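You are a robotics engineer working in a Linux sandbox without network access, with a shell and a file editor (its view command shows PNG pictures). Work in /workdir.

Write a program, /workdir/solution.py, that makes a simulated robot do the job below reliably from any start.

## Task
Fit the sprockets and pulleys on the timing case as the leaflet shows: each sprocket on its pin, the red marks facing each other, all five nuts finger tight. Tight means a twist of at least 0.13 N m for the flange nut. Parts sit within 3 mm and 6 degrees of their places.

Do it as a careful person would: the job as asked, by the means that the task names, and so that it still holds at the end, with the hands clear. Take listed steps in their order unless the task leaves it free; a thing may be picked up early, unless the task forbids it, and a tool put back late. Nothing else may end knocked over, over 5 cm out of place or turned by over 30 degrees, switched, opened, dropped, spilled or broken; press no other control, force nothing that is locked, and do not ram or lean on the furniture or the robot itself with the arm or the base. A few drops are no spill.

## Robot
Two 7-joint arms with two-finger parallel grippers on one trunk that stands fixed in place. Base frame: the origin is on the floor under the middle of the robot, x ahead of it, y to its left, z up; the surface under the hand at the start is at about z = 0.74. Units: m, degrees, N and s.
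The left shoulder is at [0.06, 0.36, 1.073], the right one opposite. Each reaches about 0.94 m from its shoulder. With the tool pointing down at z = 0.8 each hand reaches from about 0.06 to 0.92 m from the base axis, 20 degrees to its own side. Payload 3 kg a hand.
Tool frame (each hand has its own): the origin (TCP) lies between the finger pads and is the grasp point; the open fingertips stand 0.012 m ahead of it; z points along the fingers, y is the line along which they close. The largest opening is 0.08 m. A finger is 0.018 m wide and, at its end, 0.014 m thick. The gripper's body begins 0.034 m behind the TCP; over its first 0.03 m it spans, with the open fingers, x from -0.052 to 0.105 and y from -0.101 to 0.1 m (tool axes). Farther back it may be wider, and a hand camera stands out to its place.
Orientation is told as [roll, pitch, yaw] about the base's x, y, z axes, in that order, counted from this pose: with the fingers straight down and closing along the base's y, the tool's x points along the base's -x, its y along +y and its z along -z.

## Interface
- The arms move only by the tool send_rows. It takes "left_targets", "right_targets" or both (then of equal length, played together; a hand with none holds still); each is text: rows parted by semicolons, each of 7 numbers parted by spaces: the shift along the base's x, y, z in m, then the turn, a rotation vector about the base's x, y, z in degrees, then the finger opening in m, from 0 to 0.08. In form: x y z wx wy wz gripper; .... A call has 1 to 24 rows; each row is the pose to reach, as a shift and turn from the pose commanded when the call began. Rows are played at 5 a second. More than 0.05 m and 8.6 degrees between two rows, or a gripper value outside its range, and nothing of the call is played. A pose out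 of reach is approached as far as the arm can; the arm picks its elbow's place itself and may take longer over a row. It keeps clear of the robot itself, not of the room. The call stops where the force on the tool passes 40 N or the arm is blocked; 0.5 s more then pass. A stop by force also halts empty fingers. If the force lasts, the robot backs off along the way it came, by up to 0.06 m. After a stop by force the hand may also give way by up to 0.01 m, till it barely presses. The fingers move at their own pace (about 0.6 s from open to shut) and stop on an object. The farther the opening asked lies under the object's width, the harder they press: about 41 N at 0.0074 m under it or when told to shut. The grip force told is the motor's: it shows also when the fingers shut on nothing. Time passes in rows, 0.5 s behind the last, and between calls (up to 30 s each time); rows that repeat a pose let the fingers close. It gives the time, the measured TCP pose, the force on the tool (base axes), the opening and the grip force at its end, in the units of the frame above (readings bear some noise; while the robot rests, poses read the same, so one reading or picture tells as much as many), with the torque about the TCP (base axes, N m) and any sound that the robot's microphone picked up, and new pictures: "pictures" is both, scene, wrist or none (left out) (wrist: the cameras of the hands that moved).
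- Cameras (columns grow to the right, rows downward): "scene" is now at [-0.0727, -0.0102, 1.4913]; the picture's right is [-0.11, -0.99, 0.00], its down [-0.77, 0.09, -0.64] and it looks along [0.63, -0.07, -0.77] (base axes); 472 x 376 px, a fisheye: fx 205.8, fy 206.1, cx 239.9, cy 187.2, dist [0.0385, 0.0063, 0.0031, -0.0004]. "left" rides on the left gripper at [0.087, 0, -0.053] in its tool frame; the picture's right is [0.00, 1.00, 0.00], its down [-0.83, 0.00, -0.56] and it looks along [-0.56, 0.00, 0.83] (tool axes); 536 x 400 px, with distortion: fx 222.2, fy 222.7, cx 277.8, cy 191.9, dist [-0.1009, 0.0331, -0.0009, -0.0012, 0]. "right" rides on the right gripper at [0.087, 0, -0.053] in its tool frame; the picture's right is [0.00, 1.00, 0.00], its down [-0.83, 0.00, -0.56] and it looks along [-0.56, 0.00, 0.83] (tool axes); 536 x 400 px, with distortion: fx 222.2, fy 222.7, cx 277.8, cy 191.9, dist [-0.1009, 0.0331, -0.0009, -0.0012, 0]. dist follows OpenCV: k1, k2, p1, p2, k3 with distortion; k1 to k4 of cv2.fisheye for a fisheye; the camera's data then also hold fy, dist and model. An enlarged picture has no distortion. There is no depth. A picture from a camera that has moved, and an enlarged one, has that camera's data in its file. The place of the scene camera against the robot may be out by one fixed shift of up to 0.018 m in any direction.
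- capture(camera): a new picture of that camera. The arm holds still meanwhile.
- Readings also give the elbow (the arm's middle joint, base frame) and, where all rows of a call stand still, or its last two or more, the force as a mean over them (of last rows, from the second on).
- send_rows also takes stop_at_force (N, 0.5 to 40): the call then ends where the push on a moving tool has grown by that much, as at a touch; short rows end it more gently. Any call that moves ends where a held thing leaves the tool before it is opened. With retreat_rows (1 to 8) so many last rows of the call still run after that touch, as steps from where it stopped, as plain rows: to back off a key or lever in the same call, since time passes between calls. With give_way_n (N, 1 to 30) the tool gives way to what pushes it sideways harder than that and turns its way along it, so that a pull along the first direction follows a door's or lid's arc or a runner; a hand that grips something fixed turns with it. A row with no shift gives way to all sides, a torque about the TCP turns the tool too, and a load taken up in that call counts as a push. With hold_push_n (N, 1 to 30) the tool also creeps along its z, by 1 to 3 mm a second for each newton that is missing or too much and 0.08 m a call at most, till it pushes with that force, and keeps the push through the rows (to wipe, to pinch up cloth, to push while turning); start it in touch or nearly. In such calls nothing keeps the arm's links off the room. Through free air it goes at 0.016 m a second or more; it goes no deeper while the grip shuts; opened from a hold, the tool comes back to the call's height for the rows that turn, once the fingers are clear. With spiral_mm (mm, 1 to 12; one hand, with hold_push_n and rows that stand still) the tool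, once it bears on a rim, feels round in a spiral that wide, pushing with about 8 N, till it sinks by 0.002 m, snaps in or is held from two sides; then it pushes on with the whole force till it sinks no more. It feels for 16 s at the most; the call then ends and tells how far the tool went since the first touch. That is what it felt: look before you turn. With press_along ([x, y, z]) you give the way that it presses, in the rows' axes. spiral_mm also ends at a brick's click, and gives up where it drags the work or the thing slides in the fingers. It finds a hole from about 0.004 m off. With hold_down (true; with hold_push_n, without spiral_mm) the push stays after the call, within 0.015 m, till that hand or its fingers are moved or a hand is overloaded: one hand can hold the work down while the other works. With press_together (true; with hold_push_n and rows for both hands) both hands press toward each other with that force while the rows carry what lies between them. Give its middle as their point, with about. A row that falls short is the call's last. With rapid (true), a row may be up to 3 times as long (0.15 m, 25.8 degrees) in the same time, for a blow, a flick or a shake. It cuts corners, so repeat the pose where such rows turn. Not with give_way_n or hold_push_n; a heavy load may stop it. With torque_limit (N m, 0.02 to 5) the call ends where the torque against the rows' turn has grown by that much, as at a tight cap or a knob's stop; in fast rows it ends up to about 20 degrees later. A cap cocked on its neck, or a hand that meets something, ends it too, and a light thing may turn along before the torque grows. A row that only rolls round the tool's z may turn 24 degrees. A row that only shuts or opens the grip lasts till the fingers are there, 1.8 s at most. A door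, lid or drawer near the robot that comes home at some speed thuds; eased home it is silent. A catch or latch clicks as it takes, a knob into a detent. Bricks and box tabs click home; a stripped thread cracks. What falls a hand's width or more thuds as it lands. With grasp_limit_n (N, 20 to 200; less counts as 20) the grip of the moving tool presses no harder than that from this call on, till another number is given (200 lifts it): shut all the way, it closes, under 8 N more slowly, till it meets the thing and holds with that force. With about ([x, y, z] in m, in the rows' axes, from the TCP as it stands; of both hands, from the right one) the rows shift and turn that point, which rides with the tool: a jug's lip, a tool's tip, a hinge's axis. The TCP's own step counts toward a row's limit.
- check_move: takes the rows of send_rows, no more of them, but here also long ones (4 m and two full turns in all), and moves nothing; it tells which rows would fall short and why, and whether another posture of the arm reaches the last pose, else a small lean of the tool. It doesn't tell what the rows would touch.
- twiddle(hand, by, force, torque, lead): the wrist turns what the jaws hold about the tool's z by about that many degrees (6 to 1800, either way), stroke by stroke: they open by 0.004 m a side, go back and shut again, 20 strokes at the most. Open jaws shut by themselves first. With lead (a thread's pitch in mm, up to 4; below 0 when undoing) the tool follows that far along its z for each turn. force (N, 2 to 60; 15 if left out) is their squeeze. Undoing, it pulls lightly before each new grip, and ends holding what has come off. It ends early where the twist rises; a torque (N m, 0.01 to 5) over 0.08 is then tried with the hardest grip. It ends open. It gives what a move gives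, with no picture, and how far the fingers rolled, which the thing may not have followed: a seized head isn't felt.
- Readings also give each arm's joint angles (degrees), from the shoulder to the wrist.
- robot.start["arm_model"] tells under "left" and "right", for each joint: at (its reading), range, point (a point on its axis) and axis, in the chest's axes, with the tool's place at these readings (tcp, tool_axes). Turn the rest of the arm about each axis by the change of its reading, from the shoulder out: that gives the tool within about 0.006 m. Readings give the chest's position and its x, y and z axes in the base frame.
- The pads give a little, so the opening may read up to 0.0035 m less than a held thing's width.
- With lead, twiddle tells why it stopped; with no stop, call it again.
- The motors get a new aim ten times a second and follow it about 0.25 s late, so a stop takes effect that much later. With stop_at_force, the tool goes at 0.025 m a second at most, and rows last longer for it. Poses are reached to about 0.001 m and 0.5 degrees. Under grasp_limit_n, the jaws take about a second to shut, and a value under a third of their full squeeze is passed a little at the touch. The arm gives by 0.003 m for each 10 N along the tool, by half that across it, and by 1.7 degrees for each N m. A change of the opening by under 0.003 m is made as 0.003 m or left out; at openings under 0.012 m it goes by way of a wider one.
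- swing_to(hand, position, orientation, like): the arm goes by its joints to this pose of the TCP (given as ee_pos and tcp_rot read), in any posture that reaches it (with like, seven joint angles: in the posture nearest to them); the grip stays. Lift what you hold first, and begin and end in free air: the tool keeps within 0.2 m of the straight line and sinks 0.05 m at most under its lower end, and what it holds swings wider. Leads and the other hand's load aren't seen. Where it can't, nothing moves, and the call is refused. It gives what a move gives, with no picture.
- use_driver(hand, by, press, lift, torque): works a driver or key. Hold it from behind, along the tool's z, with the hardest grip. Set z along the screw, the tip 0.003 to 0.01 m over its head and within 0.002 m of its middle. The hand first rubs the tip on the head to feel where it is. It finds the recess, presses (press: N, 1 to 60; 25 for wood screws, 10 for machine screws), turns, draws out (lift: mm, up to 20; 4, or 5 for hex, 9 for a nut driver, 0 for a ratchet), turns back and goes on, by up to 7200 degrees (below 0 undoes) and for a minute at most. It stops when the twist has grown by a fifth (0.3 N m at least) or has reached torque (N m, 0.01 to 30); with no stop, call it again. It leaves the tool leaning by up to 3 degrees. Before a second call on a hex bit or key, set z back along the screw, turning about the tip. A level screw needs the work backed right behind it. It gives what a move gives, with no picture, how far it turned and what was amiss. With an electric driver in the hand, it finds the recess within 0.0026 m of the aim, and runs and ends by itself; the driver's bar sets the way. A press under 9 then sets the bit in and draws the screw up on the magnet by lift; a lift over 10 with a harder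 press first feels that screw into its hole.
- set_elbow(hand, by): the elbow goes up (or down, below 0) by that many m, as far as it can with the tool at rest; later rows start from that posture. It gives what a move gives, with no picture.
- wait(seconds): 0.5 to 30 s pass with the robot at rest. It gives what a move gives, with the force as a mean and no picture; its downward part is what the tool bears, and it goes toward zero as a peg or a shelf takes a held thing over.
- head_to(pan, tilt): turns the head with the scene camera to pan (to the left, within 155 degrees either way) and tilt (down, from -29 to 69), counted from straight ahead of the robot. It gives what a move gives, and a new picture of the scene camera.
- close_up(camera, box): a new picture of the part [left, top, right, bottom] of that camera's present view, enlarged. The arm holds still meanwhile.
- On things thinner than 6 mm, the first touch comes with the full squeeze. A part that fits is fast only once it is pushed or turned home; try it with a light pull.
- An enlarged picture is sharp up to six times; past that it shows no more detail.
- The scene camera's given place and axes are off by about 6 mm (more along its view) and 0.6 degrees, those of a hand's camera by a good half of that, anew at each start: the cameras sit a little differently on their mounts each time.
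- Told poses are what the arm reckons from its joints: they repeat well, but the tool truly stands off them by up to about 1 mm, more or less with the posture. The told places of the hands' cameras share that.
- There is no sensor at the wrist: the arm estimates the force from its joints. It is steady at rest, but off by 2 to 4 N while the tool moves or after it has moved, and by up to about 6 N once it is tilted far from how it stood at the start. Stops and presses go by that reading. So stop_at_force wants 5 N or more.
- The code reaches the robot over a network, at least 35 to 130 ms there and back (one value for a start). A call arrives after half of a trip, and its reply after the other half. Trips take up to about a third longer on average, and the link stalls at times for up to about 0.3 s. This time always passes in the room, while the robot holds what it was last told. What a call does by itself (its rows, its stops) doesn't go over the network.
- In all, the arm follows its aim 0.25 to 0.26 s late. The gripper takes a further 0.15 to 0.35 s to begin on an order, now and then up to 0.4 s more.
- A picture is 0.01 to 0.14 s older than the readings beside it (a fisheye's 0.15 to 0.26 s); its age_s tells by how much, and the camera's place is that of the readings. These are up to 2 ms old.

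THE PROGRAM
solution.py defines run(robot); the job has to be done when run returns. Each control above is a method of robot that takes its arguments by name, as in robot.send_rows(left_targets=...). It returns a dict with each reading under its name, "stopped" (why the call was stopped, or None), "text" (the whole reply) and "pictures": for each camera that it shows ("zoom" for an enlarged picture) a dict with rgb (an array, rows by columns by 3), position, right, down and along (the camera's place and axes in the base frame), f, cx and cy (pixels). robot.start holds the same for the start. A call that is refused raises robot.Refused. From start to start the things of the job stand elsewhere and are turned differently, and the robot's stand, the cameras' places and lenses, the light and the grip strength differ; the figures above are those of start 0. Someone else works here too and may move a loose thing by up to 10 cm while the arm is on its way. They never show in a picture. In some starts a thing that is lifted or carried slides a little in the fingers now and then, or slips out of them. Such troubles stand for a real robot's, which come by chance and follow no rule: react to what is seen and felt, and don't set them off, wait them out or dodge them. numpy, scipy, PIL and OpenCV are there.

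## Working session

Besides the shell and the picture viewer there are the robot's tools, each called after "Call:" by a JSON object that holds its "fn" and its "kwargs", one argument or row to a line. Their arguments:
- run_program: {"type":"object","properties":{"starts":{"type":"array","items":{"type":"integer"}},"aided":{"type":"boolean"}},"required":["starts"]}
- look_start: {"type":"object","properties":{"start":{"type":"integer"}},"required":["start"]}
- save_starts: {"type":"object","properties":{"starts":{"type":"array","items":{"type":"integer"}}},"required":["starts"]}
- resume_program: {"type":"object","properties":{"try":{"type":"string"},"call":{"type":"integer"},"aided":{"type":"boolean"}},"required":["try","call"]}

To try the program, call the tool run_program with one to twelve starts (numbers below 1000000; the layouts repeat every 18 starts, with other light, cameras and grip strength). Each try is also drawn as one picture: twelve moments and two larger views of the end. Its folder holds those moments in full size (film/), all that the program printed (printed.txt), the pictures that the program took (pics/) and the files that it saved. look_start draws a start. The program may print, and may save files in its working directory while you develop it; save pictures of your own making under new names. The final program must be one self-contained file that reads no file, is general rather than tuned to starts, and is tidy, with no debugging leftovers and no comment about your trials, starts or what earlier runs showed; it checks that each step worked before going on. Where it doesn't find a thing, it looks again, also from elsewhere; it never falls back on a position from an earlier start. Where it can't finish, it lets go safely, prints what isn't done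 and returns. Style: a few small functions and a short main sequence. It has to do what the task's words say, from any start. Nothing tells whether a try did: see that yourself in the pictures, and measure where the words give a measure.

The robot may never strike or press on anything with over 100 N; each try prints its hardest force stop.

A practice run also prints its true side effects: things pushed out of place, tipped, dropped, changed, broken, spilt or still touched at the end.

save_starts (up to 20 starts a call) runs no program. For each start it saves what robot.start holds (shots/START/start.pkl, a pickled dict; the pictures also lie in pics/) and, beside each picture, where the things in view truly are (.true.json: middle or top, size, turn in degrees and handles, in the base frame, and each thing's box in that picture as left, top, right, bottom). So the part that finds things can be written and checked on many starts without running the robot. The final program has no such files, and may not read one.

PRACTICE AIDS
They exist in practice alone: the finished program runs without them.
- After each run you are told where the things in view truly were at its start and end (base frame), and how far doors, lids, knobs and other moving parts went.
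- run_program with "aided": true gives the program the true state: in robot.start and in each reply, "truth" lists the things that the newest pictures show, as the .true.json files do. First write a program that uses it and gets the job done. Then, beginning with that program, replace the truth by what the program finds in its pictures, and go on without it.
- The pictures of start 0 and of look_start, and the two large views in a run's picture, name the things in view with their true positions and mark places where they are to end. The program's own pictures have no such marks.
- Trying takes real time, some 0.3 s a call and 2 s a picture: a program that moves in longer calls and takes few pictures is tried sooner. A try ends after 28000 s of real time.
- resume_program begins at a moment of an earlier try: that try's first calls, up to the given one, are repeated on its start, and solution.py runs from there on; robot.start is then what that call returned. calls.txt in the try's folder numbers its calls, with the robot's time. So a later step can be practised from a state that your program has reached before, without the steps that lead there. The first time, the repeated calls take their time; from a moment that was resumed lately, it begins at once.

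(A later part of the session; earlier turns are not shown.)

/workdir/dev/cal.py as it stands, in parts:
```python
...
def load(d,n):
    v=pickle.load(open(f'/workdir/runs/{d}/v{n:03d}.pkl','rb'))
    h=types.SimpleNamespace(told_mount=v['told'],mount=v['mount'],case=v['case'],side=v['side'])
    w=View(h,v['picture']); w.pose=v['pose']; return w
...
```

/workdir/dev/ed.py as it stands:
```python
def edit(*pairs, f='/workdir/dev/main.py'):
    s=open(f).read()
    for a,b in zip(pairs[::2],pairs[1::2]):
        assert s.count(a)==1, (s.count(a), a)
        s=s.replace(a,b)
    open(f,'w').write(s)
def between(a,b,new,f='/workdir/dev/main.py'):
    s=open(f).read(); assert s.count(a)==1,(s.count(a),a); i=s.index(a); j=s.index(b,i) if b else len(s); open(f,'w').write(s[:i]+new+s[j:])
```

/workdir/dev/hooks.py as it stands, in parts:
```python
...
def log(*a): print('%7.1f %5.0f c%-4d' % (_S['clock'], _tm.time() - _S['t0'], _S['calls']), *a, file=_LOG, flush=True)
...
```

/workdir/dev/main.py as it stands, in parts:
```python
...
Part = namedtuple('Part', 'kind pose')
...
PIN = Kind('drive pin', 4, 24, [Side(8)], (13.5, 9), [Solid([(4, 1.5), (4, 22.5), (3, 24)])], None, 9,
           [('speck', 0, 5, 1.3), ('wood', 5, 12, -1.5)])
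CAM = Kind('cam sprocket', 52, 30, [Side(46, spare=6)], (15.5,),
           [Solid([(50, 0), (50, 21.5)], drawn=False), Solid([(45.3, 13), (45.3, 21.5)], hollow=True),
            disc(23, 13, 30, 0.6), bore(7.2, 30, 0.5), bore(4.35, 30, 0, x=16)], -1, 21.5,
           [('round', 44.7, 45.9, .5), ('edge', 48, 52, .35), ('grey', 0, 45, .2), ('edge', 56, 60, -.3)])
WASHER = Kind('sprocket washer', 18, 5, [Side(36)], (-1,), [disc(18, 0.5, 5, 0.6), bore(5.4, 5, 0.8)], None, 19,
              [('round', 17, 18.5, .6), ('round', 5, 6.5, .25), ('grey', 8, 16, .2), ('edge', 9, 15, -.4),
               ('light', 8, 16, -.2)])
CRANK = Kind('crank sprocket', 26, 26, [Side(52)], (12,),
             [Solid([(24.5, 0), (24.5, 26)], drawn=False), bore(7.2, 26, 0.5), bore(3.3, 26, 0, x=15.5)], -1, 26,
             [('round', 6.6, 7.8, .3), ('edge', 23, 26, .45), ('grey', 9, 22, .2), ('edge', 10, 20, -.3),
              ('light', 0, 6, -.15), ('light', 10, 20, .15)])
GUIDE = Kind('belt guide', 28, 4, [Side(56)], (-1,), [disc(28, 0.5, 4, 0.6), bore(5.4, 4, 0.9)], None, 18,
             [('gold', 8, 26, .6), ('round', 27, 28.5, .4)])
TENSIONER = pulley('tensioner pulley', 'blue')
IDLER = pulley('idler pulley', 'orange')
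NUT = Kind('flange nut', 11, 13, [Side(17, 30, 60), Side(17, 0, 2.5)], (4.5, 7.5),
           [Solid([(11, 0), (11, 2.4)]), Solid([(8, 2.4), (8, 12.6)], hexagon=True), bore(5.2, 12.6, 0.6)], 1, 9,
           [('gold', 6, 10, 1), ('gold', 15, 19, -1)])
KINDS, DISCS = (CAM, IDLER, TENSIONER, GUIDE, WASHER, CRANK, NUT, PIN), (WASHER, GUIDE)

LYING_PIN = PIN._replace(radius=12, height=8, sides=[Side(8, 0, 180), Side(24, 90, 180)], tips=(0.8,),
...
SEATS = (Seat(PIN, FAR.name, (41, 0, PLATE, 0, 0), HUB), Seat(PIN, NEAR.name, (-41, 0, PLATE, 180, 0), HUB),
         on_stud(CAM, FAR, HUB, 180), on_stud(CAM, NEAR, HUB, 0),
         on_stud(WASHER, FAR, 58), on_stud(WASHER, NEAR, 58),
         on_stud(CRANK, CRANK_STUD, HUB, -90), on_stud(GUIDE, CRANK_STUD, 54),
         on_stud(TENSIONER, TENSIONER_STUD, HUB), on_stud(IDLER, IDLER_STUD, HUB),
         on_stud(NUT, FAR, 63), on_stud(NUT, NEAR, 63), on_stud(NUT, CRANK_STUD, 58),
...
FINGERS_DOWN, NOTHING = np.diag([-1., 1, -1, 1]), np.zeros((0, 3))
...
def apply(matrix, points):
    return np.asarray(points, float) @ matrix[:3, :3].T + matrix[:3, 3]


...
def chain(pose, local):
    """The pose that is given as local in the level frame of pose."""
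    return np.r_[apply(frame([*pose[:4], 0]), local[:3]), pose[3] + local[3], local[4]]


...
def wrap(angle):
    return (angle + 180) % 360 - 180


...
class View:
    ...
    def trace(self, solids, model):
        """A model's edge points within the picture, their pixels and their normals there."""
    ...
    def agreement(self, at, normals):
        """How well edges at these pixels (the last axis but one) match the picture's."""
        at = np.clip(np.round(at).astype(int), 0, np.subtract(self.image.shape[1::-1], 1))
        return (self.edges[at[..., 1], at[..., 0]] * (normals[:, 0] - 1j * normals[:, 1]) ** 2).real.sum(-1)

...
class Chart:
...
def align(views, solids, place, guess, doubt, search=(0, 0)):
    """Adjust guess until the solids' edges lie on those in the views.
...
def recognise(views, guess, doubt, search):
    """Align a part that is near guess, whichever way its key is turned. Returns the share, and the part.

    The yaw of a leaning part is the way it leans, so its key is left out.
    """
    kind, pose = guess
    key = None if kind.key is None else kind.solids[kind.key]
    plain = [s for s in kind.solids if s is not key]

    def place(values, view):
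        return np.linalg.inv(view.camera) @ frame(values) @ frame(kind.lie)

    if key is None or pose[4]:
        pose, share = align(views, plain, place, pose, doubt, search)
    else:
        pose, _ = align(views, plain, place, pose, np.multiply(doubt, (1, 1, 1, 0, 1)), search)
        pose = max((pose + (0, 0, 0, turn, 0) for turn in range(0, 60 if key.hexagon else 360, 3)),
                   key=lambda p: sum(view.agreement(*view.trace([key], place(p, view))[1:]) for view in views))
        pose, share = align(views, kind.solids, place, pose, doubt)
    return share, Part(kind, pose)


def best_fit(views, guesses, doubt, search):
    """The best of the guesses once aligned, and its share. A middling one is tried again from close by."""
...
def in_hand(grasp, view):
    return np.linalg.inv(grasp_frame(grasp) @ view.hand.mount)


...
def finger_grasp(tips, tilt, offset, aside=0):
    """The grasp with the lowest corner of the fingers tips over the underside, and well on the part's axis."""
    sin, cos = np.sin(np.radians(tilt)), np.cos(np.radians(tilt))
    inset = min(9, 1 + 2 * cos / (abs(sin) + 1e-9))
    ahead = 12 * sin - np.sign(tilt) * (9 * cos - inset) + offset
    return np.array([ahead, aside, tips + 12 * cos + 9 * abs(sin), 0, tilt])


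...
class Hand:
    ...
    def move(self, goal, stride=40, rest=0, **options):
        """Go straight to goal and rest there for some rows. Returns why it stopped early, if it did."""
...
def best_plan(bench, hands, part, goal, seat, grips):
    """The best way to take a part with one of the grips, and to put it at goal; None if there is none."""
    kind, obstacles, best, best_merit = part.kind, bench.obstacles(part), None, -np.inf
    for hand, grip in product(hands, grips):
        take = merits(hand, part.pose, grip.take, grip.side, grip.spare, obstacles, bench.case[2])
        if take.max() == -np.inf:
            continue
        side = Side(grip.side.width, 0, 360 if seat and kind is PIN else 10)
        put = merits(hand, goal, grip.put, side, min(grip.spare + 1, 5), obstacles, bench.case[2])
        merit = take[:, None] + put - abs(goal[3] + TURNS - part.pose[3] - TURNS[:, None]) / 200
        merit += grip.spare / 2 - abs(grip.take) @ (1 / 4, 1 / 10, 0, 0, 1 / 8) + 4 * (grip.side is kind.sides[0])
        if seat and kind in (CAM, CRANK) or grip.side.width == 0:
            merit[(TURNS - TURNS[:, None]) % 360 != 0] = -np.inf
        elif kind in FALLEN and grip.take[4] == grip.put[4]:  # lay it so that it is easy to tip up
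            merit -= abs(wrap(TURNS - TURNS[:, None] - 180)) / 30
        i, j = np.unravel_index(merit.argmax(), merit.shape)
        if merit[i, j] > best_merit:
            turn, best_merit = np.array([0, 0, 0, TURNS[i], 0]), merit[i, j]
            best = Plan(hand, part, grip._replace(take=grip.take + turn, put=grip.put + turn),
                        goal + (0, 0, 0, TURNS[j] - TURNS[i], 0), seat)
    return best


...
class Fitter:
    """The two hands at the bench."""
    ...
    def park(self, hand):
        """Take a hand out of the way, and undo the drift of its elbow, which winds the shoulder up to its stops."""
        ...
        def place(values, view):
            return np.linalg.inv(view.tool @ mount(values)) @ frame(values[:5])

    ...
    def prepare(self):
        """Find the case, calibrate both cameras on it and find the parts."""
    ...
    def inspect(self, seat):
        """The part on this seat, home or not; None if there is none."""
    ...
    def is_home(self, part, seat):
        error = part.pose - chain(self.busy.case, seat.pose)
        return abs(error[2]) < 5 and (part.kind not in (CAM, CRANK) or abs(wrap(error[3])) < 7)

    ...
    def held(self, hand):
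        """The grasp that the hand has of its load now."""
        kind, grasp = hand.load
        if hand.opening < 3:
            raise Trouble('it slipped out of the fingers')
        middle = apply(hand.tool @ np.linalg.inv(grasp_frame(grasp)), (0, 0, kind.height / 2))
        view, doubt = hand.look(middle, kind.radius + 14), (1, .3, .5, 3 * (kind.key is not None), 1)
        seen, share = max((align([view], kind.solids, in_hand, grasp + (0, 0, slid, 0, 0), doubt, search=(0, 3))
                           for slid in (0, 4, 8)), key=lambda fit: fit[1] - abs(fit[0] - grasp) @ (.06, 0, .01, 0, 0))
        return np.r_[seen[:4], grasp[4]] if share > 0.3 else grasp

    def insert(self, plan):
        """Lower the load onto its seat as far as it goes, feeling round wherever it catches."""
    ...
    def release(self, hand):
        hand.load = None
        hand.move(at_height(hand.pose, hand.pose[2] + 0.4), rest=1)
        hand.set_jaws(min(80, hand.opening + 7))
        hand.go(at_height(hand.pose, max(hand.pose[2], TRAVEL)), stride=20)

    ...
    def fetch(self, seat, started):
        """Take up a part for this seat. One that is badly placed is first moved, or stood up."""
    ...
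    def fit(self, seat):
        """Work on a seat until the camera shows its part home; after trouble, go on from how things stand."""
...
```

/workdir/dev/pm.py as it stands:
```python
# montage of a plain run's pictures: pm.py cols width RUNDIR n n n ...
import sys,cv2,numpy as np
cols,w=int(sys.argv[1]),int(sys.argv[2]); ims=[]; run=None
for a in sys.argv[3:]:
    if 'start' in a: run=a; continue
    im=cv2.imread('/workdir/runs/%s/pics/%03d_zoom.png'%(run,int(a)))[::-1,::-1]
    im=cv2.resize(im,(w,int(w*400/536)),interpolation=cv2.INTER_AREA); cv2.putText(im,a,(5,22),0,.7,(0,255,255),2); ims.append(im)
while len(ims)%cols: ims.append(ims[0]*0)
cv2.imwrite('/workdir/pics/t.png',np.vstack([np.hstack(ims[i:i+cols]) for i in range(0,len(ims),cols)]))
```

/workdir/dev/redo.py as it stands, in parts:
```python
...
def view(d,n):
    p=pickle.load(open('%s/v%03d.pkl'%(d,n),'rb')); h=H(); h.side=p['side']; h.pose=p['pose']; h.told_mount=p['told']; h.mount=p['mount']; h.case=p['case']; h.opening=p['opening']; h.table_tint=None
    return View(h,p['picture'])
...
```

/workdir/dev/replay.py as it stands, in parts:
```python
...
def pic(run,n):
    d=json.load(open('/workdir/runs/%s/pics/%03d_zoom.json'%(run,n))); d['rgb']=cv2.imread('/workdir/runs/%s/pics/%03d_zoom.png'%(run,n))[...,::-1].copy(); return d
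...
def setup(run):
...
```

View /workdir/pics/t.png

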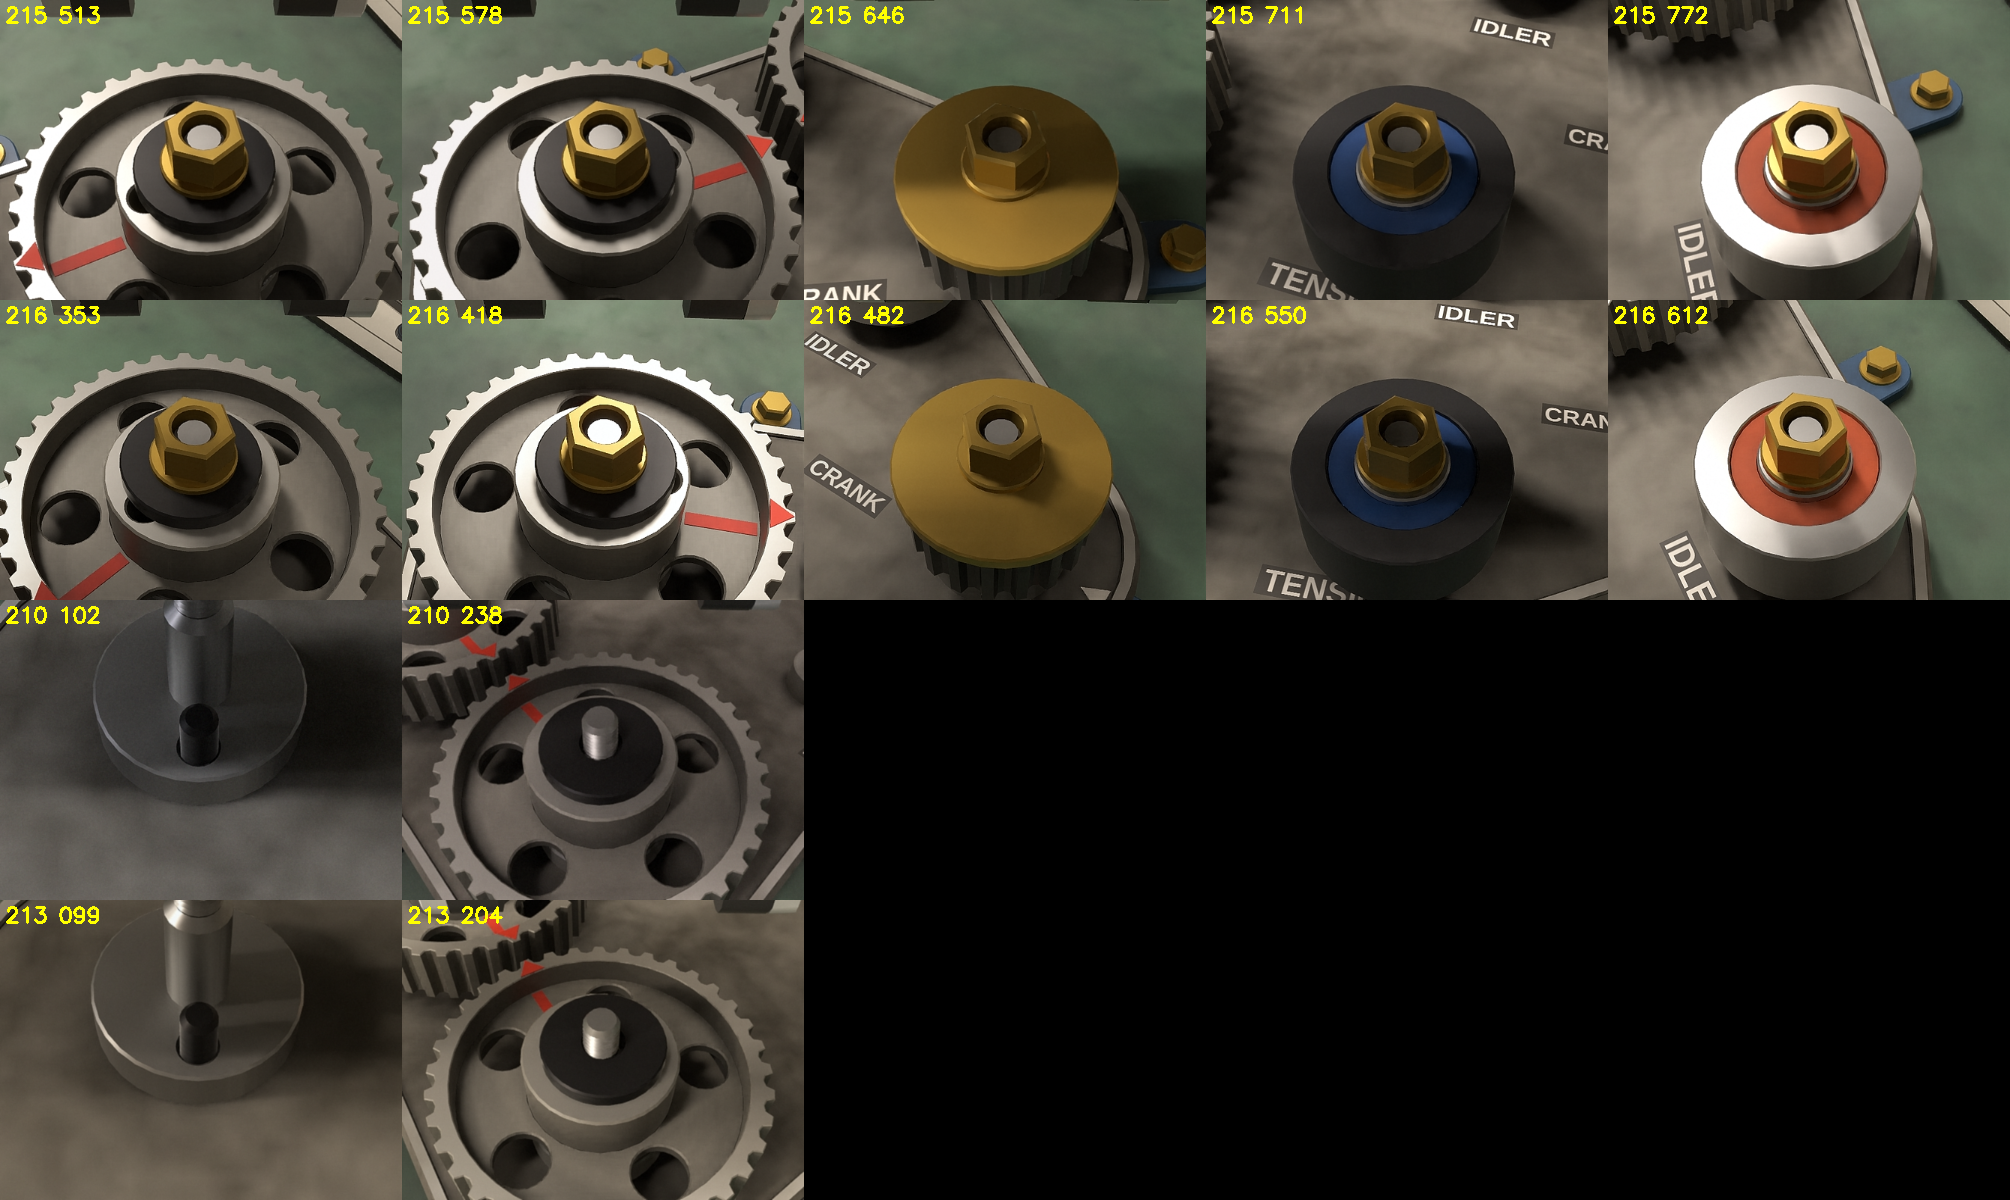

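```bash
cd /workdir/dev; cat > camyaw.py <<'E'
from replay import *
for run in sys.argv[1:]:
    F=setup(run); print(run,'case',F.bench.case)
    for seat in (SEATS[2],SEATS[3],SEATS[6]):
        out=[]
        for n in F.N[20:]:
            d=json.load(open('/workdir/runs/%s/pics/%03d_zoom.json'%(run,n)))
            home=chain(F.bench.case,seat.pose); dd=(home[:3]+(0,0,25))/1e3-d['position']; w=dd@d['along']
            u,v=d['f']*(dd@d['right'])/w+d['cx'],d['f']*(dd@d['down'])/w+d['cy']
            if not(.08<w<.26 and abs(u-268)<90 and abs(v-200)<130): continue
            best=None
            for side in ('left','right'):
                vw=F.view(side,n); h=chain(F.H[side].case,seat.pose)
                s,p=recognise([vw],Part(seat.kind,h),(.7,.7,1,5,0),(0,0))
                if best is None or s>best[0]: best=(s,side[0],wrap(p.pose[3]-h[3]))
            if best[0]>.4: out.append('%d%s:%.1f(%.2f)'%(n,best[1],best[2],best[0]))
        print('  ',seat.kind.name,seat.where,' '.join(out))
E
python camyaw.py 039_start217 039_start215 039_start216 039_start214 039_start203
```

```text
039_start217 case [610.28  62.16 740.86  -0.22   0.  ]
   cam sprocket far cam 184l:-5.4(0.79) 226l:-7.0(0.68) 386r:-2.7(0.64)
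   cam sprocket near cam 206l:0.7(0.85) 243l:-84.0(0.69) 450r:77.6(0.63)
   crank sprocket crank 263r:-0.6(0.60)
039_start215 case [610.1  112.95 740.78   0.17   0.  ]
   cam sprocket far cam 131l:-0.1(0.90) 180l:-0.7(0.67) 495r:-174.5(0.73) 513r:3.1(0.67)
   cam sprocket near cam 159r:-2.8(0.82) 202l:-81.6(0.68) 578r:75.8(0.66)
   crank sprocket crank 222r:0.8(0.74)
039_start216 case [710.52  12.86 740.43  -0.09   0.  ]
   cam sprocket far cam 126l:0.7(0.80) 167l:0.0(0.64) 353r:-63.0(0.67)
   cam sprocket near cam 147l:0.4(0.85) 189l:-84.6(0.65) 418r:106.1(0.66)
   crank sprocket crank 212r:-4.3(0.79)
039_start214 case [660.96 162.87 740.36  -0.03   0.  ]
   cam sprocket far cam 180l:-0.0(0.84) 254l:-1.1(0.67) 423l:177.4(0.69)
   cam sprocket near cam 236l:-0.4(0.91) 274l:-102.4(0.70) 489r:-2.3(0.65)
   crank sprocket crank 297l:-3.3(0.64) 299l:0.5(0.76)
039_start203 case [609.77  63.91 740.84   0.22   0.  ]
   cam sprocket far cam 129r:1.1(0.77) 169l:114.7(0.65) 327r:140.4(0.64) 329r:3.7(0.69) 331r:-0.4(0.64) 417r:-124.5(0.71)
   cam sprocket near cam 149l:0.6(0.84) 191l:-81.4(0.67) 506r:64.6(0.72)
   crank sprocket crank 210r:0.3(0.65)
```

```bash
cd /workdir/dev; ls ../runs/039_start217/pics | grep png | sed 's/_zoom.png//' | awk '$1>100 && $1<230' | tr '\n' ' '; echo; sed -n 88,175p ../runs/039_start217/calls.txt | awk '{printf "%s %s %s | ", $1,$2,substr($4,1,5)} END {print ""}'; python pm.py 5 380 039_start217 $(ls ../runs/039_start217/pics | grep png | sed 's/_zoom.png//' | awk '$1>110 && $1<230' | sed 's/^0*//' | tr '\n' ' ')
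```

```text
105 108 119 130 133 148 150 152 155 159 161 163 166 169 176 184 186 197 206 210 217 226 228 
88 171.3 send_ | 89 173.0 send_ | 90 174.4 send_ | 91 175.8 send_ | 92 177.8 send_ | 93 179.3 send_ | 94 181.0 send_ | 95 185.7 send_ | 96 187.9 send_ | 97 188.0 close | 98 189.7 send_ | 99 191.3 send_ | 100 197.5 send_ | 101 198.5 send_ | 102 199.5 send_ | 103 200.9 send_ | 104 202.4 send_ | 105 203.8 send_ | 106 203.9 close | 107 208.8 send_ | 108 210.2 send_ | 109 210.3 close | 110 212.8 send_ | 111 214.4 send_ | 112 216.2 send_ | 113 218.2 send_ | 114 220.1 send_ | 115 220.9 send_ | 116 221.9 send_ | 117 223.1 send_ | 118 223.9 send_ | 119 227.2 send_ | 120 228.6 swing | 121 231.8 send_ | 122 231.9 close | 123 234.2 send_ | 124 234.3 close | 125 236.9 send_ | 126 237.0 close | 127 239.2 send_ | 128 239.3 close | 129 241.0 send_ | 130 242.3 swing | 131 245.2 send_ | 132 245.3 close | 133 247.5 send_ | 134 247.6 close | 135 250.2 send_ | 136 250.3 close | 137 252.6 send_ | 138 252.7 close | 139 266.6 send_ | 140 266.7 close | 141 269.4 send_ | 142 271.1 send_ | 143 272.9 send_ | 144 274.3 send_ | 145 275.9 send_ | 146 279.3 send_ | 147 279.5 close | 148 281.1 send_ | 149 284.1 send_ | 150 285.2 send_ | 151 286.6 send_ | 152 288.0 send_ | 153 289.4 send_ | 154 289.6 close | 155 294.0 send_ | 156 294.1 close | 157 295.7 send_ | 158 297.3 send_ | 159 298.7 send_ | 160 300.1 send_ | 161 301.9 send_ | 162 303.9 send_ | 163 305.5 send_ | 164 310.1 send_ | 165 312.1 send_ | 166 312.2 close | 167 313.8 send_ | 168 315.3 send_ | 169 318.4 send_ | 170 319.4 send_ | 171 320.8 send_ | 172 322.2 send_ | 173 323.7 send_ | 174 323.8 close | 175 329.8 send_ | 
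```

View /workdir/pics/t.png

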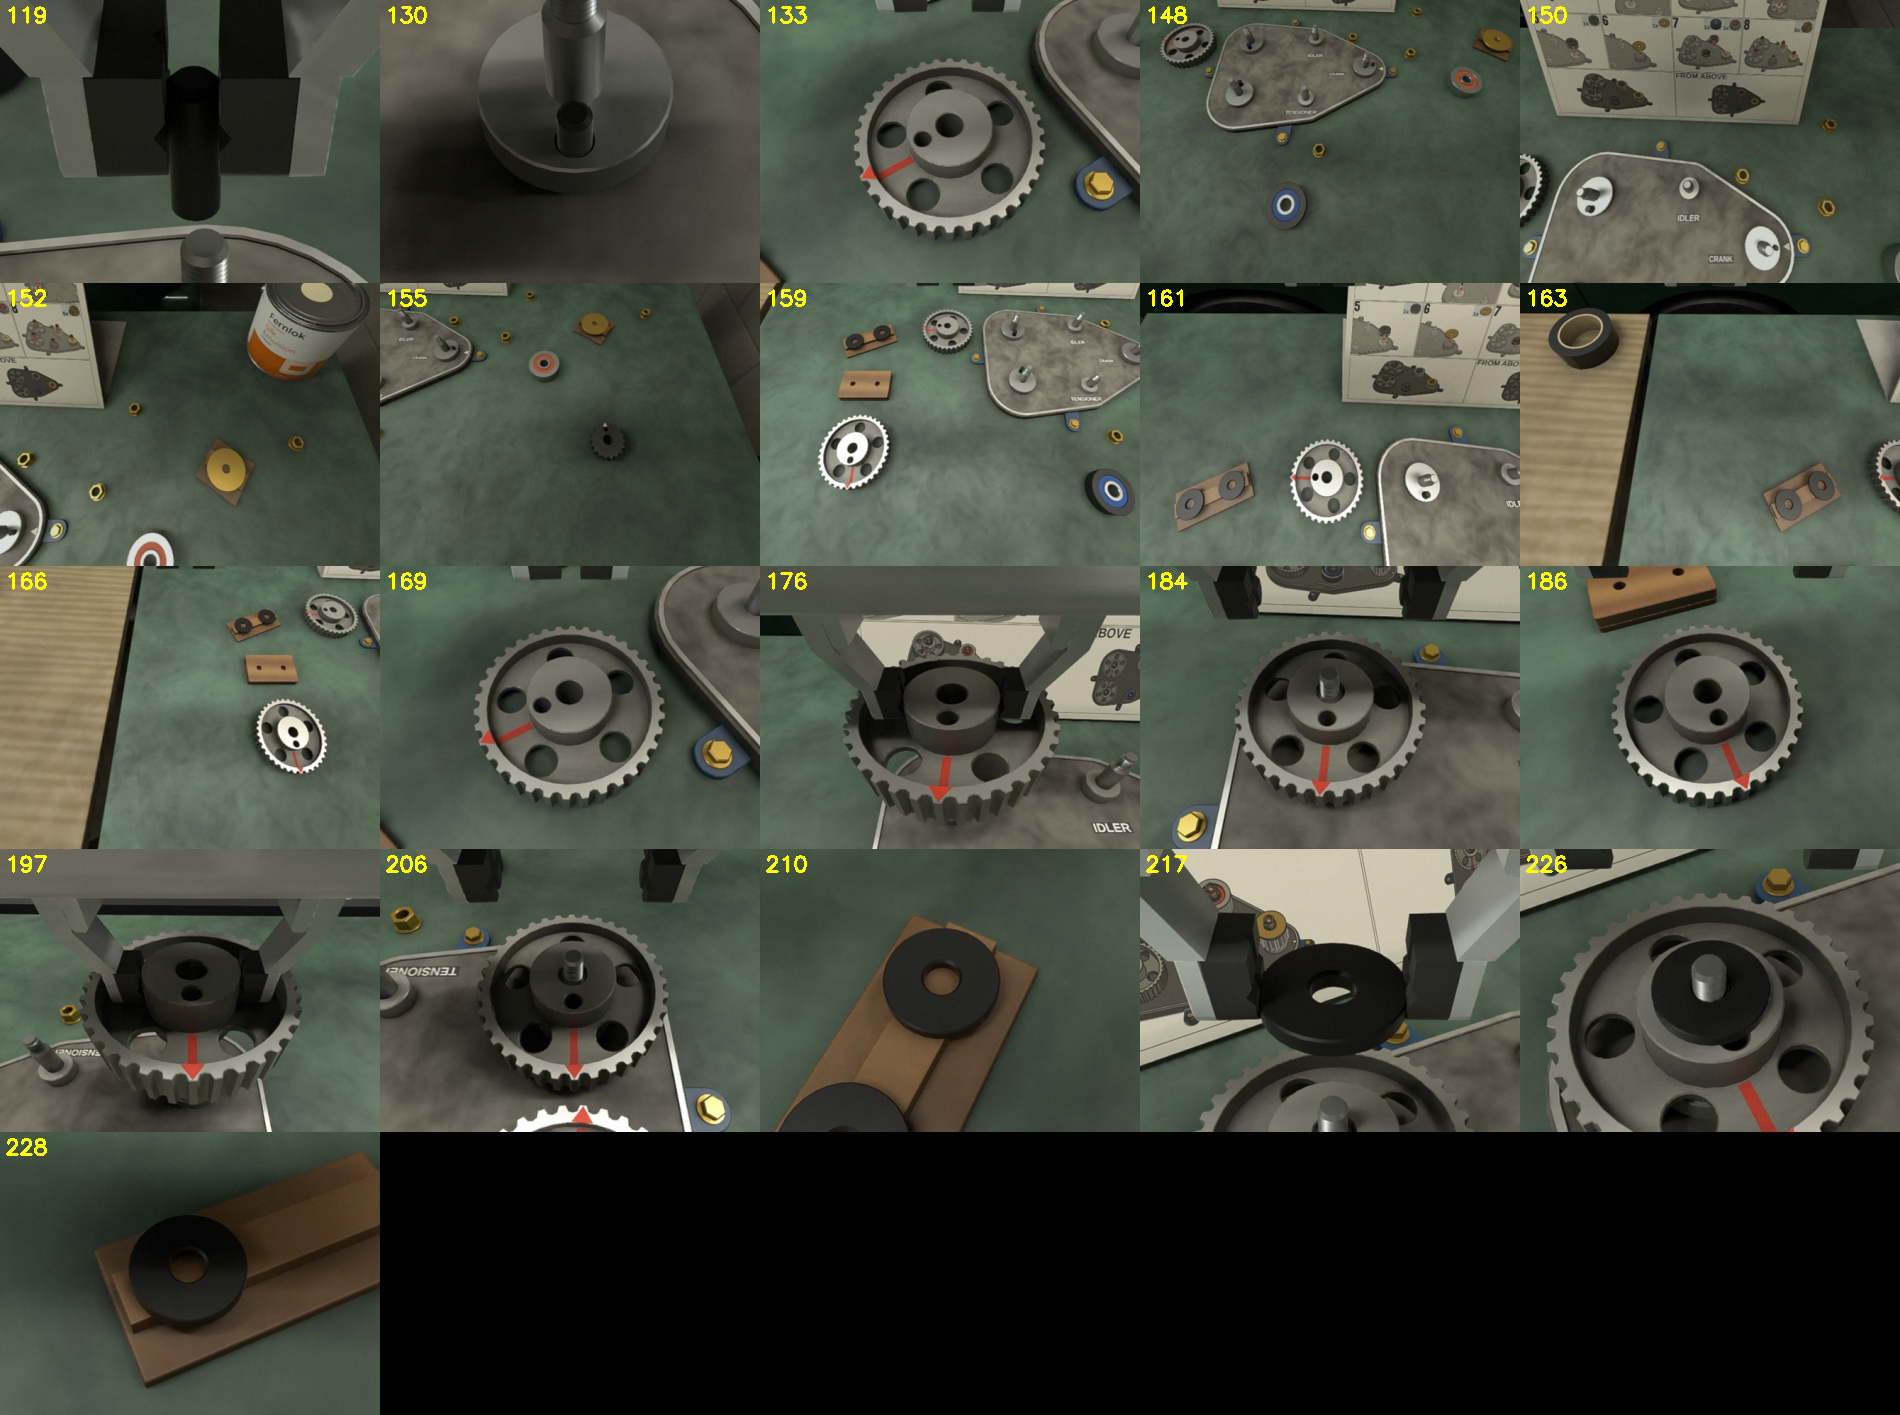

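```bash
cd /workdir/dev; cat > h1.py <<'E'
from replay import *
F=setup('039_start217')
for n,side in((133,'left'),(169,'left'),(186,'left')):
    v=F.view(side,n); p0={133:(672,198),169:(672,198),186:(440,337)}[n]
    s,p=best_fit([v],[Part(CAM,np.r_[p0,F.H[side].case[2],0,0])],(9,9,0,10,0),(18,18)); print(n,s,p.pose)
for n in (176,197):
    v=F.view('left',n); print(n,'tool yaw',Rotation.from_matrix((v.tool@FINGERS_DOWN)[:3,:3]).as_euler('xyz',degrees=True))
    g=finger_grasp(15.5,0,0)+(0,0,0,180,0)
    for turn in(-6,-3,0,3,6):
        for slid in (0,4):
            print(turn,slid,*align([v],CAM.solids,in_hand,g+(0,0,slid,turn,0),(1,.3,.5,3,1),search=(0,3)))
E
python h1.py
```

```text
133 0.8220502901353965 [672.05 196.94 741.14  91.44   0.  ]
169 0.839458413926499 [671.71 196.61 741.14  90.09   0.  ]
186 0.8375241779497099 [439.85 336.31 741.14 180.96   0.  ]
176 tool yaw [-0.34  0.01 -0.38]
-6 0 [  1.28  -0.2   27.93 174.09  -0.8 ] 0.40421052631578946
-6 4 [ -1.86  -0.25  31.06 173.87   0.46] 0.5241090146750524
-3 0 [  1.31  -0.22  27.92 177.12  -0.82] 0.40842105263157896
-3 4 [ -1.8   -0.25  31.06 177.13   0.53] 0.5418410041841004
0 0 [  1.29  -0.21  27.93 180.    -0.84] 0.42526315789473684
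0 4 [ -1.77  -0.22  31.05 179.89   0.53] 0.5302713987473904
3 0 [  1.25  -0.23  27.96 183.62  -0.89] 0.44
3 4 [ -1.86  -0.3   31.04 183.7    0.48] 0.6163522012578616
6 0 [  1.36  -0.21  27.95 186.17  -0.82] 0.4673684210526316
6 4 [ -1.72  -0.26  31.04 187.99   0.56] 0.5636743215031316
197 tool yaw [ -0.18  -0.07 179.96]
-6 0 [ -1.86  -0.34  26.94 174.01   0.29] 0.627906976744186
-6 4 [ -0.49   0.04  31.37 174.     0.18] 0.13389121338912133
-3 0 [ -1.84  -0.41  26.96 179.34   0.34] 0.673728813559322
-3 4 [ -0.47   0.05  31.39 177.03   0.17] 0.1419624217118998
0 0 [ -1.68  -0.3   26.98 181.38   0.42] 0.6772151898734177
0 4 [ -0.43   0.03  31.38 180.     0.21] 0.12526096033402923
3 0 [ -1.76  -0.23  26.99 182.47   0.37] 0.613588110403397
3 4 [ -0.44   0.03  31.38 183.     0.22] 0.12108559498956159
6 0 [ -1.84  -0.34  26.94 186.18   0.28] 0.6194503171247357
6 4 [ -0.65   0.04  31.35 186.     0.22] 0.1401673640167364
```

Call:
{"fn": "save_starts", "kwargs": {
  "starts": [203,209,210,211,212,213,214,215,216,217]
}}

```text
shots/203: start.pkl, pics/000_scene.true.json, pics/000_right.true.json, pics/000_left.true.json
shots/209: start.pkl, pics/000_scene.true.json, pics/000_right.true.json, pics/000_left.true.json
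shots/210: start.pkl, pics/000_scene.true.json, pics/000_right.true.json, pics/000_left.true.json
shots/211: start.pkl, pics/000_scene.true.json, pics/000_right.true.json, pics/000_left.true.json
shots/212: start.pkl, pics/000_scene.true.json, pics/000_right.true.json, pics/000_left.true.json
shots/213: start.pkl, pics/000_scene.true.json, pics/000_right.true.json, pics/000_left.true.json
shots/214: start.pkl, pics/000_scene.true.json, pics/000_right.true.json, pics/000_left.true.json
shots/215: start.pkl, pics/000_scene.true.json, pics/000_right.true.json, pics/000_left.true.json
shots/216: start.pkl, pics/000_scene.true.json, pics/000_right.true.json, pics/000_left.true.json
shots/217: start.pkl, pics/000_scene.true.json, pics/000_right.true.json, pics/000_left.true.json
```

```bash
cd /workdir; ls shots | tr '\n' ' '; echo; ls runs | grep -E '^0(30|31|39)' | tr '\n' ' '; cat dev/hooks.py; cat dev/short0.py dev/build.sh
```

```text
0 1 10 101 11 110 112 113 114 12 128 13 132 137 14 15 16 17 18 19 2 20 203 209 21 210 211 212 213 214 215 216 217 22 23 24 25 26 27 28 29 3 30 31 32 33 34 35 4 42 5 6 60 7 8 9 
030_start100 030_start101 030_start102 030_start103 030_start104 030_start105 030_start106 030_start107 030_start108 030_start109 030_start110 030_start111 031_start112 031_start113 031_start114 031_start115 031_start116 031_start117 031_start119 031_start121 031_start128 031_start132 031_start137 031_start150 039_start202 039_start203 039_start204 039_start209 039_start210 039_start211 039_start212 039_start213 039_start214 039_start215 039_start216 039_start217 

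# ================= development hooks
import pickle as _pk, time as _tm, traceback as _tb
np.set_printoptions(precision=2, suppress=True, linewidth=220)
_LOG = open('log.txt', 'w'); _S = dict(n=0, clock=0, calls=0, t0=_tm.time())
def log(*a): print('%7.1f %5.0f c%-4d' % (_S['clock'], _tm.time() - _S['t0'], _S['calls']), *a, file=_LOG, flush=True)
class _Proxy:
    def __init__(s, r): s.__dict__['_r'] = r
    def __getattr__(s, k):
        v = getattr(s._r, k)
        if k in ('start', 'Refused'): return v
        def f(**kw):
            r = v(**kw); _S['calls'] += 1; _S['clock'] = r.get('clock', _S['clock'])
            side = kw.get('hand') or kw.get('camera') or ('left' if 'left_targets' in kw else 'right')
            if k != 'close_up' and side + '_ee_pos' in r:
                o = {a: b for a, b in kw.items() if 'targets' not in a}
                extra = [l for l in r['text'].split('\n') if l.strip() and not l.startswith(('clock', 'left_', 'right_', 'chest', 'head pan', 'left joints', 'right joints', 'truth', 'stopped', 'stops so far'))]
                log('    ', k[:4], side[0], len(kw.get(side + '_targets', '').split(';')), np.array(r[side + '_ee_pos']) * 1e3, r[side + '_tcp_rot'], 'F', r[side + '_force'], 'T', r[side + '_torque'][2], 'g%.1f' % (r[side + '_opening'] * 1e3), 'J' + ','.join('%.0f' % j for j in r[side + '_joint angles']), o or '', ('STOP ' + r['stopped'].replace('the force on the tool changed by as much as was asked', 'touch').split('; the commanded')[0]) if r['stopped'] else '', extra or '')
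            _truth(r)
            return r
        return f
_T = {}
def _truth(r):
    t = r.get('truth')
    if not t: return
    for q in (t['things'] if isinstance(t, dict) else t):
        if 'centre' not in q: continue
        key = (q["name"], tuple(q["centre"]), q.get("tilt"), q.get("yaw") if "nut" in q["name"] else 0)
        if key not in _T:
            if _S['n'] > 8: log('      truth', q['name'], np.array(q['centre']) * 1e3, q.get('yaw'), 'tilt', q.get('tilt'))
            _T[key] = 1
_vi = View.__init__
def _view_init(s, hand, picture):
    _vi(s, hand, picture); s.n = _S['n']; _S['n'] += 1
    _pk.dump(dict(picture=picture, side=hand.side, pose=hand.pose, told=hand.told_mount, mount=hand.mount, case=hand.case, opening=hand.opening), open('v%03d.pkl' % s.n, 'wb'))
View.__init__ = _view_init
_al = align
def _draw(views, solids, place, v):
    for w in views:
        im = cv2.resize(w.image.astype('u1'), None, fx=2, fy=2, interpolation=cv2.INTER_CUBIC)
        for u in w.trace(solids, place(v, w))[1]: cv2.circle(im, (int(u[0] * 2 + 1), int(u[1] * 2 + 1)), 1, (255, 0, 255), -1)
        cv2.imwrite('o%03d.jpg' % w.n, im[::-1, ::-1, ::-1])
def align(views, solids, place, guess, doubt, search=(0, 0)):
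    v, share = _al(views, solids, place, guess, doubt, search)
    if len(views) > 2 or place is in_hand:
        log('  align v%03d' % views[0].n, place.__name__, len(solids), v, 'd', (v - np.array(guess, float))[:5], 'share %.2f' % share)
        if len(views) == 1 and share > _S.get(('b', views[0].n), -1): _S['b', views[0].n] = share; _draw(views, solids, place, v)
    return v, share
_rec = recognise; _R = []
def recognise(views, guess, doubt, search):
    if _R and _R[0][0][-1] is not views[-1]: _flush()
    r = _rec(views, guess, doubt, search); _R.append((views, guess, r)); return r
def _flush():
    if not _R: return
    views, guess, (share, (kind, pose)) = max(_R, key=lambda q: q[2][0]); by = {}
    for _, g, (sh, p) in _R: k = 'lean%d' % g.kind.lie[4] if g.pose[4] else '%d@%.0f' % (g.kind.lie[4], g.pose[2] // 5 * 5); by[k] = max(by.get(k, 0), round(float(sh), 2))
    log('  seen', ','.join('v%03d' % w.n for w in views), kind.name[:5], kind.lie[4], pose, 'd', (pose - guess.pose)[:3], 'share %.2f' % share, by)
    _draw(views, kind.solids, lambda v, w: np.linalg.inv(w.camera) @ frame(v) @ frame(kind.lie), pose); _R.clear()
def _wrap(cls, name, show):
    f = getattr(cls, name)
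    def g(s, *a, **k):
        try: r = f(s, *a, **k)
        except Trouble as t: log('TROUBLE in', name, t); raise
        log(name.upper(), show(s, a, r)); return r
    setattr(cls, name, g)
_wrap(Bench, 'find_parts', lambda s, a, r: ' '.join('%s(%.0f,%.0f)' % (p.kind.name[:5], *p.pose[:2]) for p in s.loose) + ' tall ' + str([(p.min(0).round(), p.max(0).round()) for p in s.tall]))
_wrap(Fitter, 'locate', lambda s, a, r: (_flush(), r is not None)[1])
_wrap(Fitter, 'choose', lambda s, a, r: '%s->%s lie %d %s %s %s take %s put %s goal %s direct %s' % (a[0].kind.name, a[0].where, r.part.kind.lie[4], r.part.pose, r.hand.side, (r.grip.side.width, r.grip.spare), r.grip.take, r.grip.put[[0, 2, 4]], r.goal, r.seat is not None))
_wrap(Fitter, 'attempt', lambda s, a, r: '%s->%s' % (a[0].kind.name, a[0].where))
_wrap(Fitter, 'is_home', lambda s, a, r: '%s %s' % (r, a[0].pose - chain(s.busy.case, a[1].pose)))
_wrap(Fitter, 'resists', lambda s, a, r: r)
_run = run
def run(robot):
    try: (globals().get('experiment') or _run)(_Proxy(robot))
    except SystemExit: log("GAVE UP")
    except Exception: log(_tb.format_exc()); print(_tb.format_exc()[-300:])
    log('END')


def _short(self, hand):
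    hand.load = None
    hand.read(self.robot.twiddle(hand=hand.side, by=60, lead=PITCH, torque=TWIST))
    hand.aim, hand.jaws = hand.tool, hand.opening
Fitter.tighten = _short
_home = Fitter.is_home
Fitter.is_home = lambda s, part, seat: _home(s, part, seat) or seat.kind is NUT
#!/bin/bash
cd /workdir/dev; cat main.py hooks.py "$@" > ../solution.py; python3 -m pyflakes main.py 2>/dev/null; python3 -m py_compile ../solution.py
```

```bash
cd /workdir/dev; cat > h2.py <<'E'
from replay import *
def old(view,kind,grasp):
    doubt=(1,.3,.5,3,1)
    return max((align([view], kind.solids, in_hand, grasp + (0, 0, slid, 0, 0), doubt, search=(0, 3)) for slid in (0, 4, 8)), key=lambda fit: fit[1] - abs(fit[0] - grasp) @ (.06, 0, .01, 0, 0))
def new(view,kind,seen,grasp):
    key=kind.solids[kind.key]; T=np.arange(-12,12.1,1)
    sc=[view.agreement(*view.trace([key],in_hand(np.r_[seen[:3],grasp[3]+t,seen[4]],view))[1:]) for t in T]
    t=T[np.argmax(sc)]
    v,s=align([view],kind.solids,in_hand,np.r_[seen[:3],grasp[3]+t,seen[4]],(1,.3,.5,3,1))
    return t,max(sc),sc[12],v,s
D=[]
for run in sys.argv[1:]:
    F=setup(run)
    for seat in (SEATS[2],SEATS[3],SEATS[6]):
        kind=seat.kind
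        for i,n in enumerate(F.N[20:-1],20):
            d=pic(run,n)
            if abs(d['position'][2]*1e3-918)>8: continue
            for side in ('left','right'):
                v=F.view(side,n); home=chain(F.H[side].case,seat.pose); ty=Rotation.from_matrix((v.tool@FINGERS_DOWN)[:3,:3]).as_euler('xyz',degrees=True)[2]
                if np.hypot(*(v.tool[:2,3]-home[:2]))>5 or not 300<d['f']<2000: continue
                look=apply(np.linalg.inv(v.tool),np.array(d['position'])*1e3+100*np.array(d['along']))
                turn=round(wrap(ty-home[3])/10)*10
                g=finger_grasp(kind.tips[0],0,0)+(0,0,0,turn,0)
                seen,share=old(v,kind,g)
                if share<.35: continue
                t,m,m0,vv,s=new(v,kind,seen,g)
                w=F.view(side,F.N[i+1]); si,p=recognise([w],Part(kind,home),(.7,.7,2.5,5,0),(0,0))
                print(run[4:],kind.name[:3],n,side[0],'turn',turn,'old',seen-g,'%.2f'%share,'| scan %d (%.1f/%.1f)'%(t,m,m0),'new %.1f %.2f'%((vv-g)[3],s),'| insp %.1f %.2f'%(wrap(p.pose[3]-home[3]),si),flush=True)
E
python h2.py 039_start203 039_start209 039_start21{0,1,2,3,4,5,6,7} 2>&1 | cut -c1-200
```

```text
start203 cra 202 r turn 160 old [-0.22  0.44 -0.48 -1.29  1.1 ] 0.80 | scan -1 (39.6/32.4) new -1.0 0.85 | insp 1.6 0.68
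start203 cra 210 l turn 160 old [-1.56 -0.06  3.52  0.29 -0.5 ] 0.50 | scan 0 (3.2/3.2) new 0.1 0.50 | insp 0.0 0.00
start209 cam 122 l turn 160 old [-0.64  0.02 -0.04  0.78  0.17] 0.76 | scan 1 (37.5/36.6) new 1.1 0.76 | insp 0.9 0.83
start209 cam 141 l turn 0 old [-0.21 -0.01 -0.12 -2.    0.03] 0.78 | scan -1 (38.4/37.9) new -2.6 0.78 | insp -0.1 0.84
start209 cra 206 l turn 10 old [-0.83 -0.03 -0.26  0.58 -0.69] 0.64 | scan 0 (30.6/30.6) new 0.7 0.67 | insp -0.5 0.61
start209 cra 206 r turn 10 old [-0.04 -0.04  4.06 -1.68 -0.16] 0.51 | scan -1 (35.7/29.1) new -1.6 0.52 | insp 4.2 0.22
start210 cra 251 l turn 130 old [-0.02  0.43  7.5  -5.56  0.36] 0.58 | scan -5 (36.9/4.7) new -5.0 0.59 | insp 39.0 0.10
start210 cra 251 r turn 130 old [ 0.73  0.56 -0.19  2.96  0.94] 0.89 | scan 3 (37.4/18.8) new 3.2 0.89 | insp 0.7 0.78
start211 cra 200 l turn -40 old [-0.53  0.35 -0.12  3.03 -0.43] 0.69 | scan 4 (29.9/12.5) new 2.6 0.79 | insp 3.2 0.74
start211 cra 466 l turn 150 old [0.7  0.04 8.21 0.01 0.2 ] 0.38 | scan 2 (14.7/10.9) new 2.8 0.35 | insp 0.0 0.00
start211 cra 466 r turn 150 old [ 0.15 -0.27  8.17  6.83  0.26] 0.36 | scan 6 (5.5/3.2) new 6.9 0.36 | insp 0.0 0.00
start212 cra 211 r turn 160 old [ 0.42 -0.25 -0.05  4.29  0.74] 0.70 | scan 5 (43.5/17.7) new 4.3 0.71 | insp 2.1 0.64
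start212 cra 223 l turn 160 old [-1.65 -0.12  7.52  1.78 -0.31] 0.38 | scan -8 (5.5/-3.7) new -9.1 0.21 | insp 0.0 0.00
start213 cam 159 r turn 0 old [-0.75  0.37  0.13 -0.81 -0.05] 0.76 | scan 0 (45.9/45.9) new -0.9 0.77 | insp 0.8 0.83
start213 cra 217 r turn 100 old [ 0.45  0.4  -0.21  0.27  0.34] 0.83 | scan 0 (33.8/33.8) new 0.3 0.85 | insp -26.2 0.21
start214 cam 167 l turn 20 old [-0.21 -0.51  3.87 -0.91  0.57] 0.72 | scan -3 (42.7/37.0) new -3.7 0.80 | insp 0.1 0.84
start214 cam 167 r turn 20 old [ 1.92  0.11  8.8   0.44 -1.03] 0.40 | scan 3 (38.5/36.1) new 2.9 0.45 | insp -164.5 0.24
start214 cam 228 l turn -130 old [ 0.33 -0.64  0.33  0.08  0.13] 0.77 | scan 1 (32.8/32.7) new -0.2 0.78 | insp -0.3 0.90
start214 cra 290 l turn 90 old [ 0.16 -0.88  0.39  0.76 -0.11] 0.77 | scan 0 (33.5/33.5) new 0.9 0.77 | insp -3.1 0.64
start215 cam 123 l turn 70 old [ 0.22 -0.44  0.03  0.5   0.09] 0.76 | scan 1 (37.8/36.0) new 1.2 0.78 | insp -0.4 0.90
start215 cra 213 r turn 90 old [-0.76  0.59 -0.73  0.16 -0.3 ] 0.81 | scan 0 (36.9/36.9) new 0.6 0.84 | insp 0.4 0.71
start216 cra 203 r turn 120 old [-0.05  0.71 -0.61  2.34  0.3 ] 0.88 | scan 2 (37.1/25.2) new 3.1 0.88 | insp -5.0 0.81
start217 cam 176 l turn 180 old [-1.77 -0.22  3.55 -0.11  0.53] 0.53 | scan 8 (44.6/9.3) new 7.7 0.61 | insp -5.0 0.78
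start217 cam 176 r turn -180 old [ 0.59  0.08  8.07 -0.18 -0.16] 0.58 | scan -12 (3.7/-8.5) new -12.7 0.23 | insp 177.5 0.26
start217 cam 197 l turn -180 old [-1.68 -0.3  -0.52  1.38  0.42] 0.68 | scan 1 (42.6/40.5) new 0.8 0.68 | insp 0.7 0.85
start217 cam 197 r turn -180 old [ 1.58 -0.02  7.84 -0.03  0.28] 0.70 | scan -1 (37.8/37.7) new -0.8 0.75 | insp -174.4 0.34
start217 cra 256 r turn 20 old [ 0.48  0.16  0.38  0.38 -1.03] 0.81 | scan 0 (30.7/30.7) new -0.1 0.82 | insp -0.5 0.61
```

```bash
cd /workdir/dev; cat > /tmp/e.py <<'E'
import sys; sys.path.insert(0,'/workdir/dev')
from ed import *
edit('''def recognise(views, guess, doubt, search):''','''def best_turn(views, key, place, pose, turns):
    """The pose after that one of the turns which lays the key's edges best on those in the views."""
    return max((pose + (0, 0, 0, turn, 0) for turn in turns),
               key=lambda p: sum(view.agreement(*view.trace([key], place(p, view))[1:]) for view in views))


def recognise(views, guess, doubt, search):''',
'''        pose = max((pose + (0, 0, 0, turn, 0) for turn in range(0, 60 if key.hexagon else 360, 3)),
                   key=lambda p: sum(view.agreement(*view.trace([key], place(p, view))[1:]) for view in views))
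''','''        pose = best_turn(views, key, place, pose, range(0, 60 if key.hexagon else 360, 3))
''',
'''        return np.r_[seen[:4], grasp[4]] if share > 0.3 else grasp
''','''        if kind in KEYED:
            seen = best_turn([view], kind.solids[kind.key], in_hand, seen, range(-12, 13))
            seen, _ = align([view], kind.solids, in_hand, seen, doubt)
        return np.r_[seen[:4], grasp[4]] if share > 0.3 else grasp
''',
'''KINDS, DISCS = (CAM, IDLER, TENSIONER, GUIDE, WASHER, CRANK, NUT, PIN), (WASHER, GUIDE)
''','''KINDS, DISCS, KEYED = (CAM, IDLER, TENSIONER, GUIDE, WASHER, CRANK, NUT, PIN), (WASHER, GUIDE), (CAM, CRANK)
''',
'if seat and kind in (CAM, CRANK) or','if seat and kind in KEYED or',
'(part.kind not in (CAM, CRANK) or','(part.kind not in KEYED or')
E
python /tmp/e.py; cat > play.py <<'E'


def experiment(robot):
    F = Fitter(robot); F.prepare()
    for seat in SEATS[:2]: F.fit(seat)
    for seat, way in ((SEATS[2], -1), (SEATS[3], 1), (SEATS[6], -1)):
        plan = F.fetch(seat, None); F.insert(plan); h = plan.hand
        for k in range(5):
            h.move(h.pose + (0, 0, 0, way * 3, 0), rest=2); h.look(); log('turned', way * 3 * (k + 1))
        F.release(h); log('released'); p = F.inspect(seat); F.is_home(p, seat); F.bench.fitted.append(seat)
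    for h in F.hands: F.park(h)
E
sed -i 's/q.get("yaw") if "nut" in q\["name"\] else 0/q.get("yaw") if "nut" in q["name"] or "cam" in q["name"] or "crank" in q["name"] else 0/' hooks.py; ./build.sh play.py
```

```text
(no output)
```

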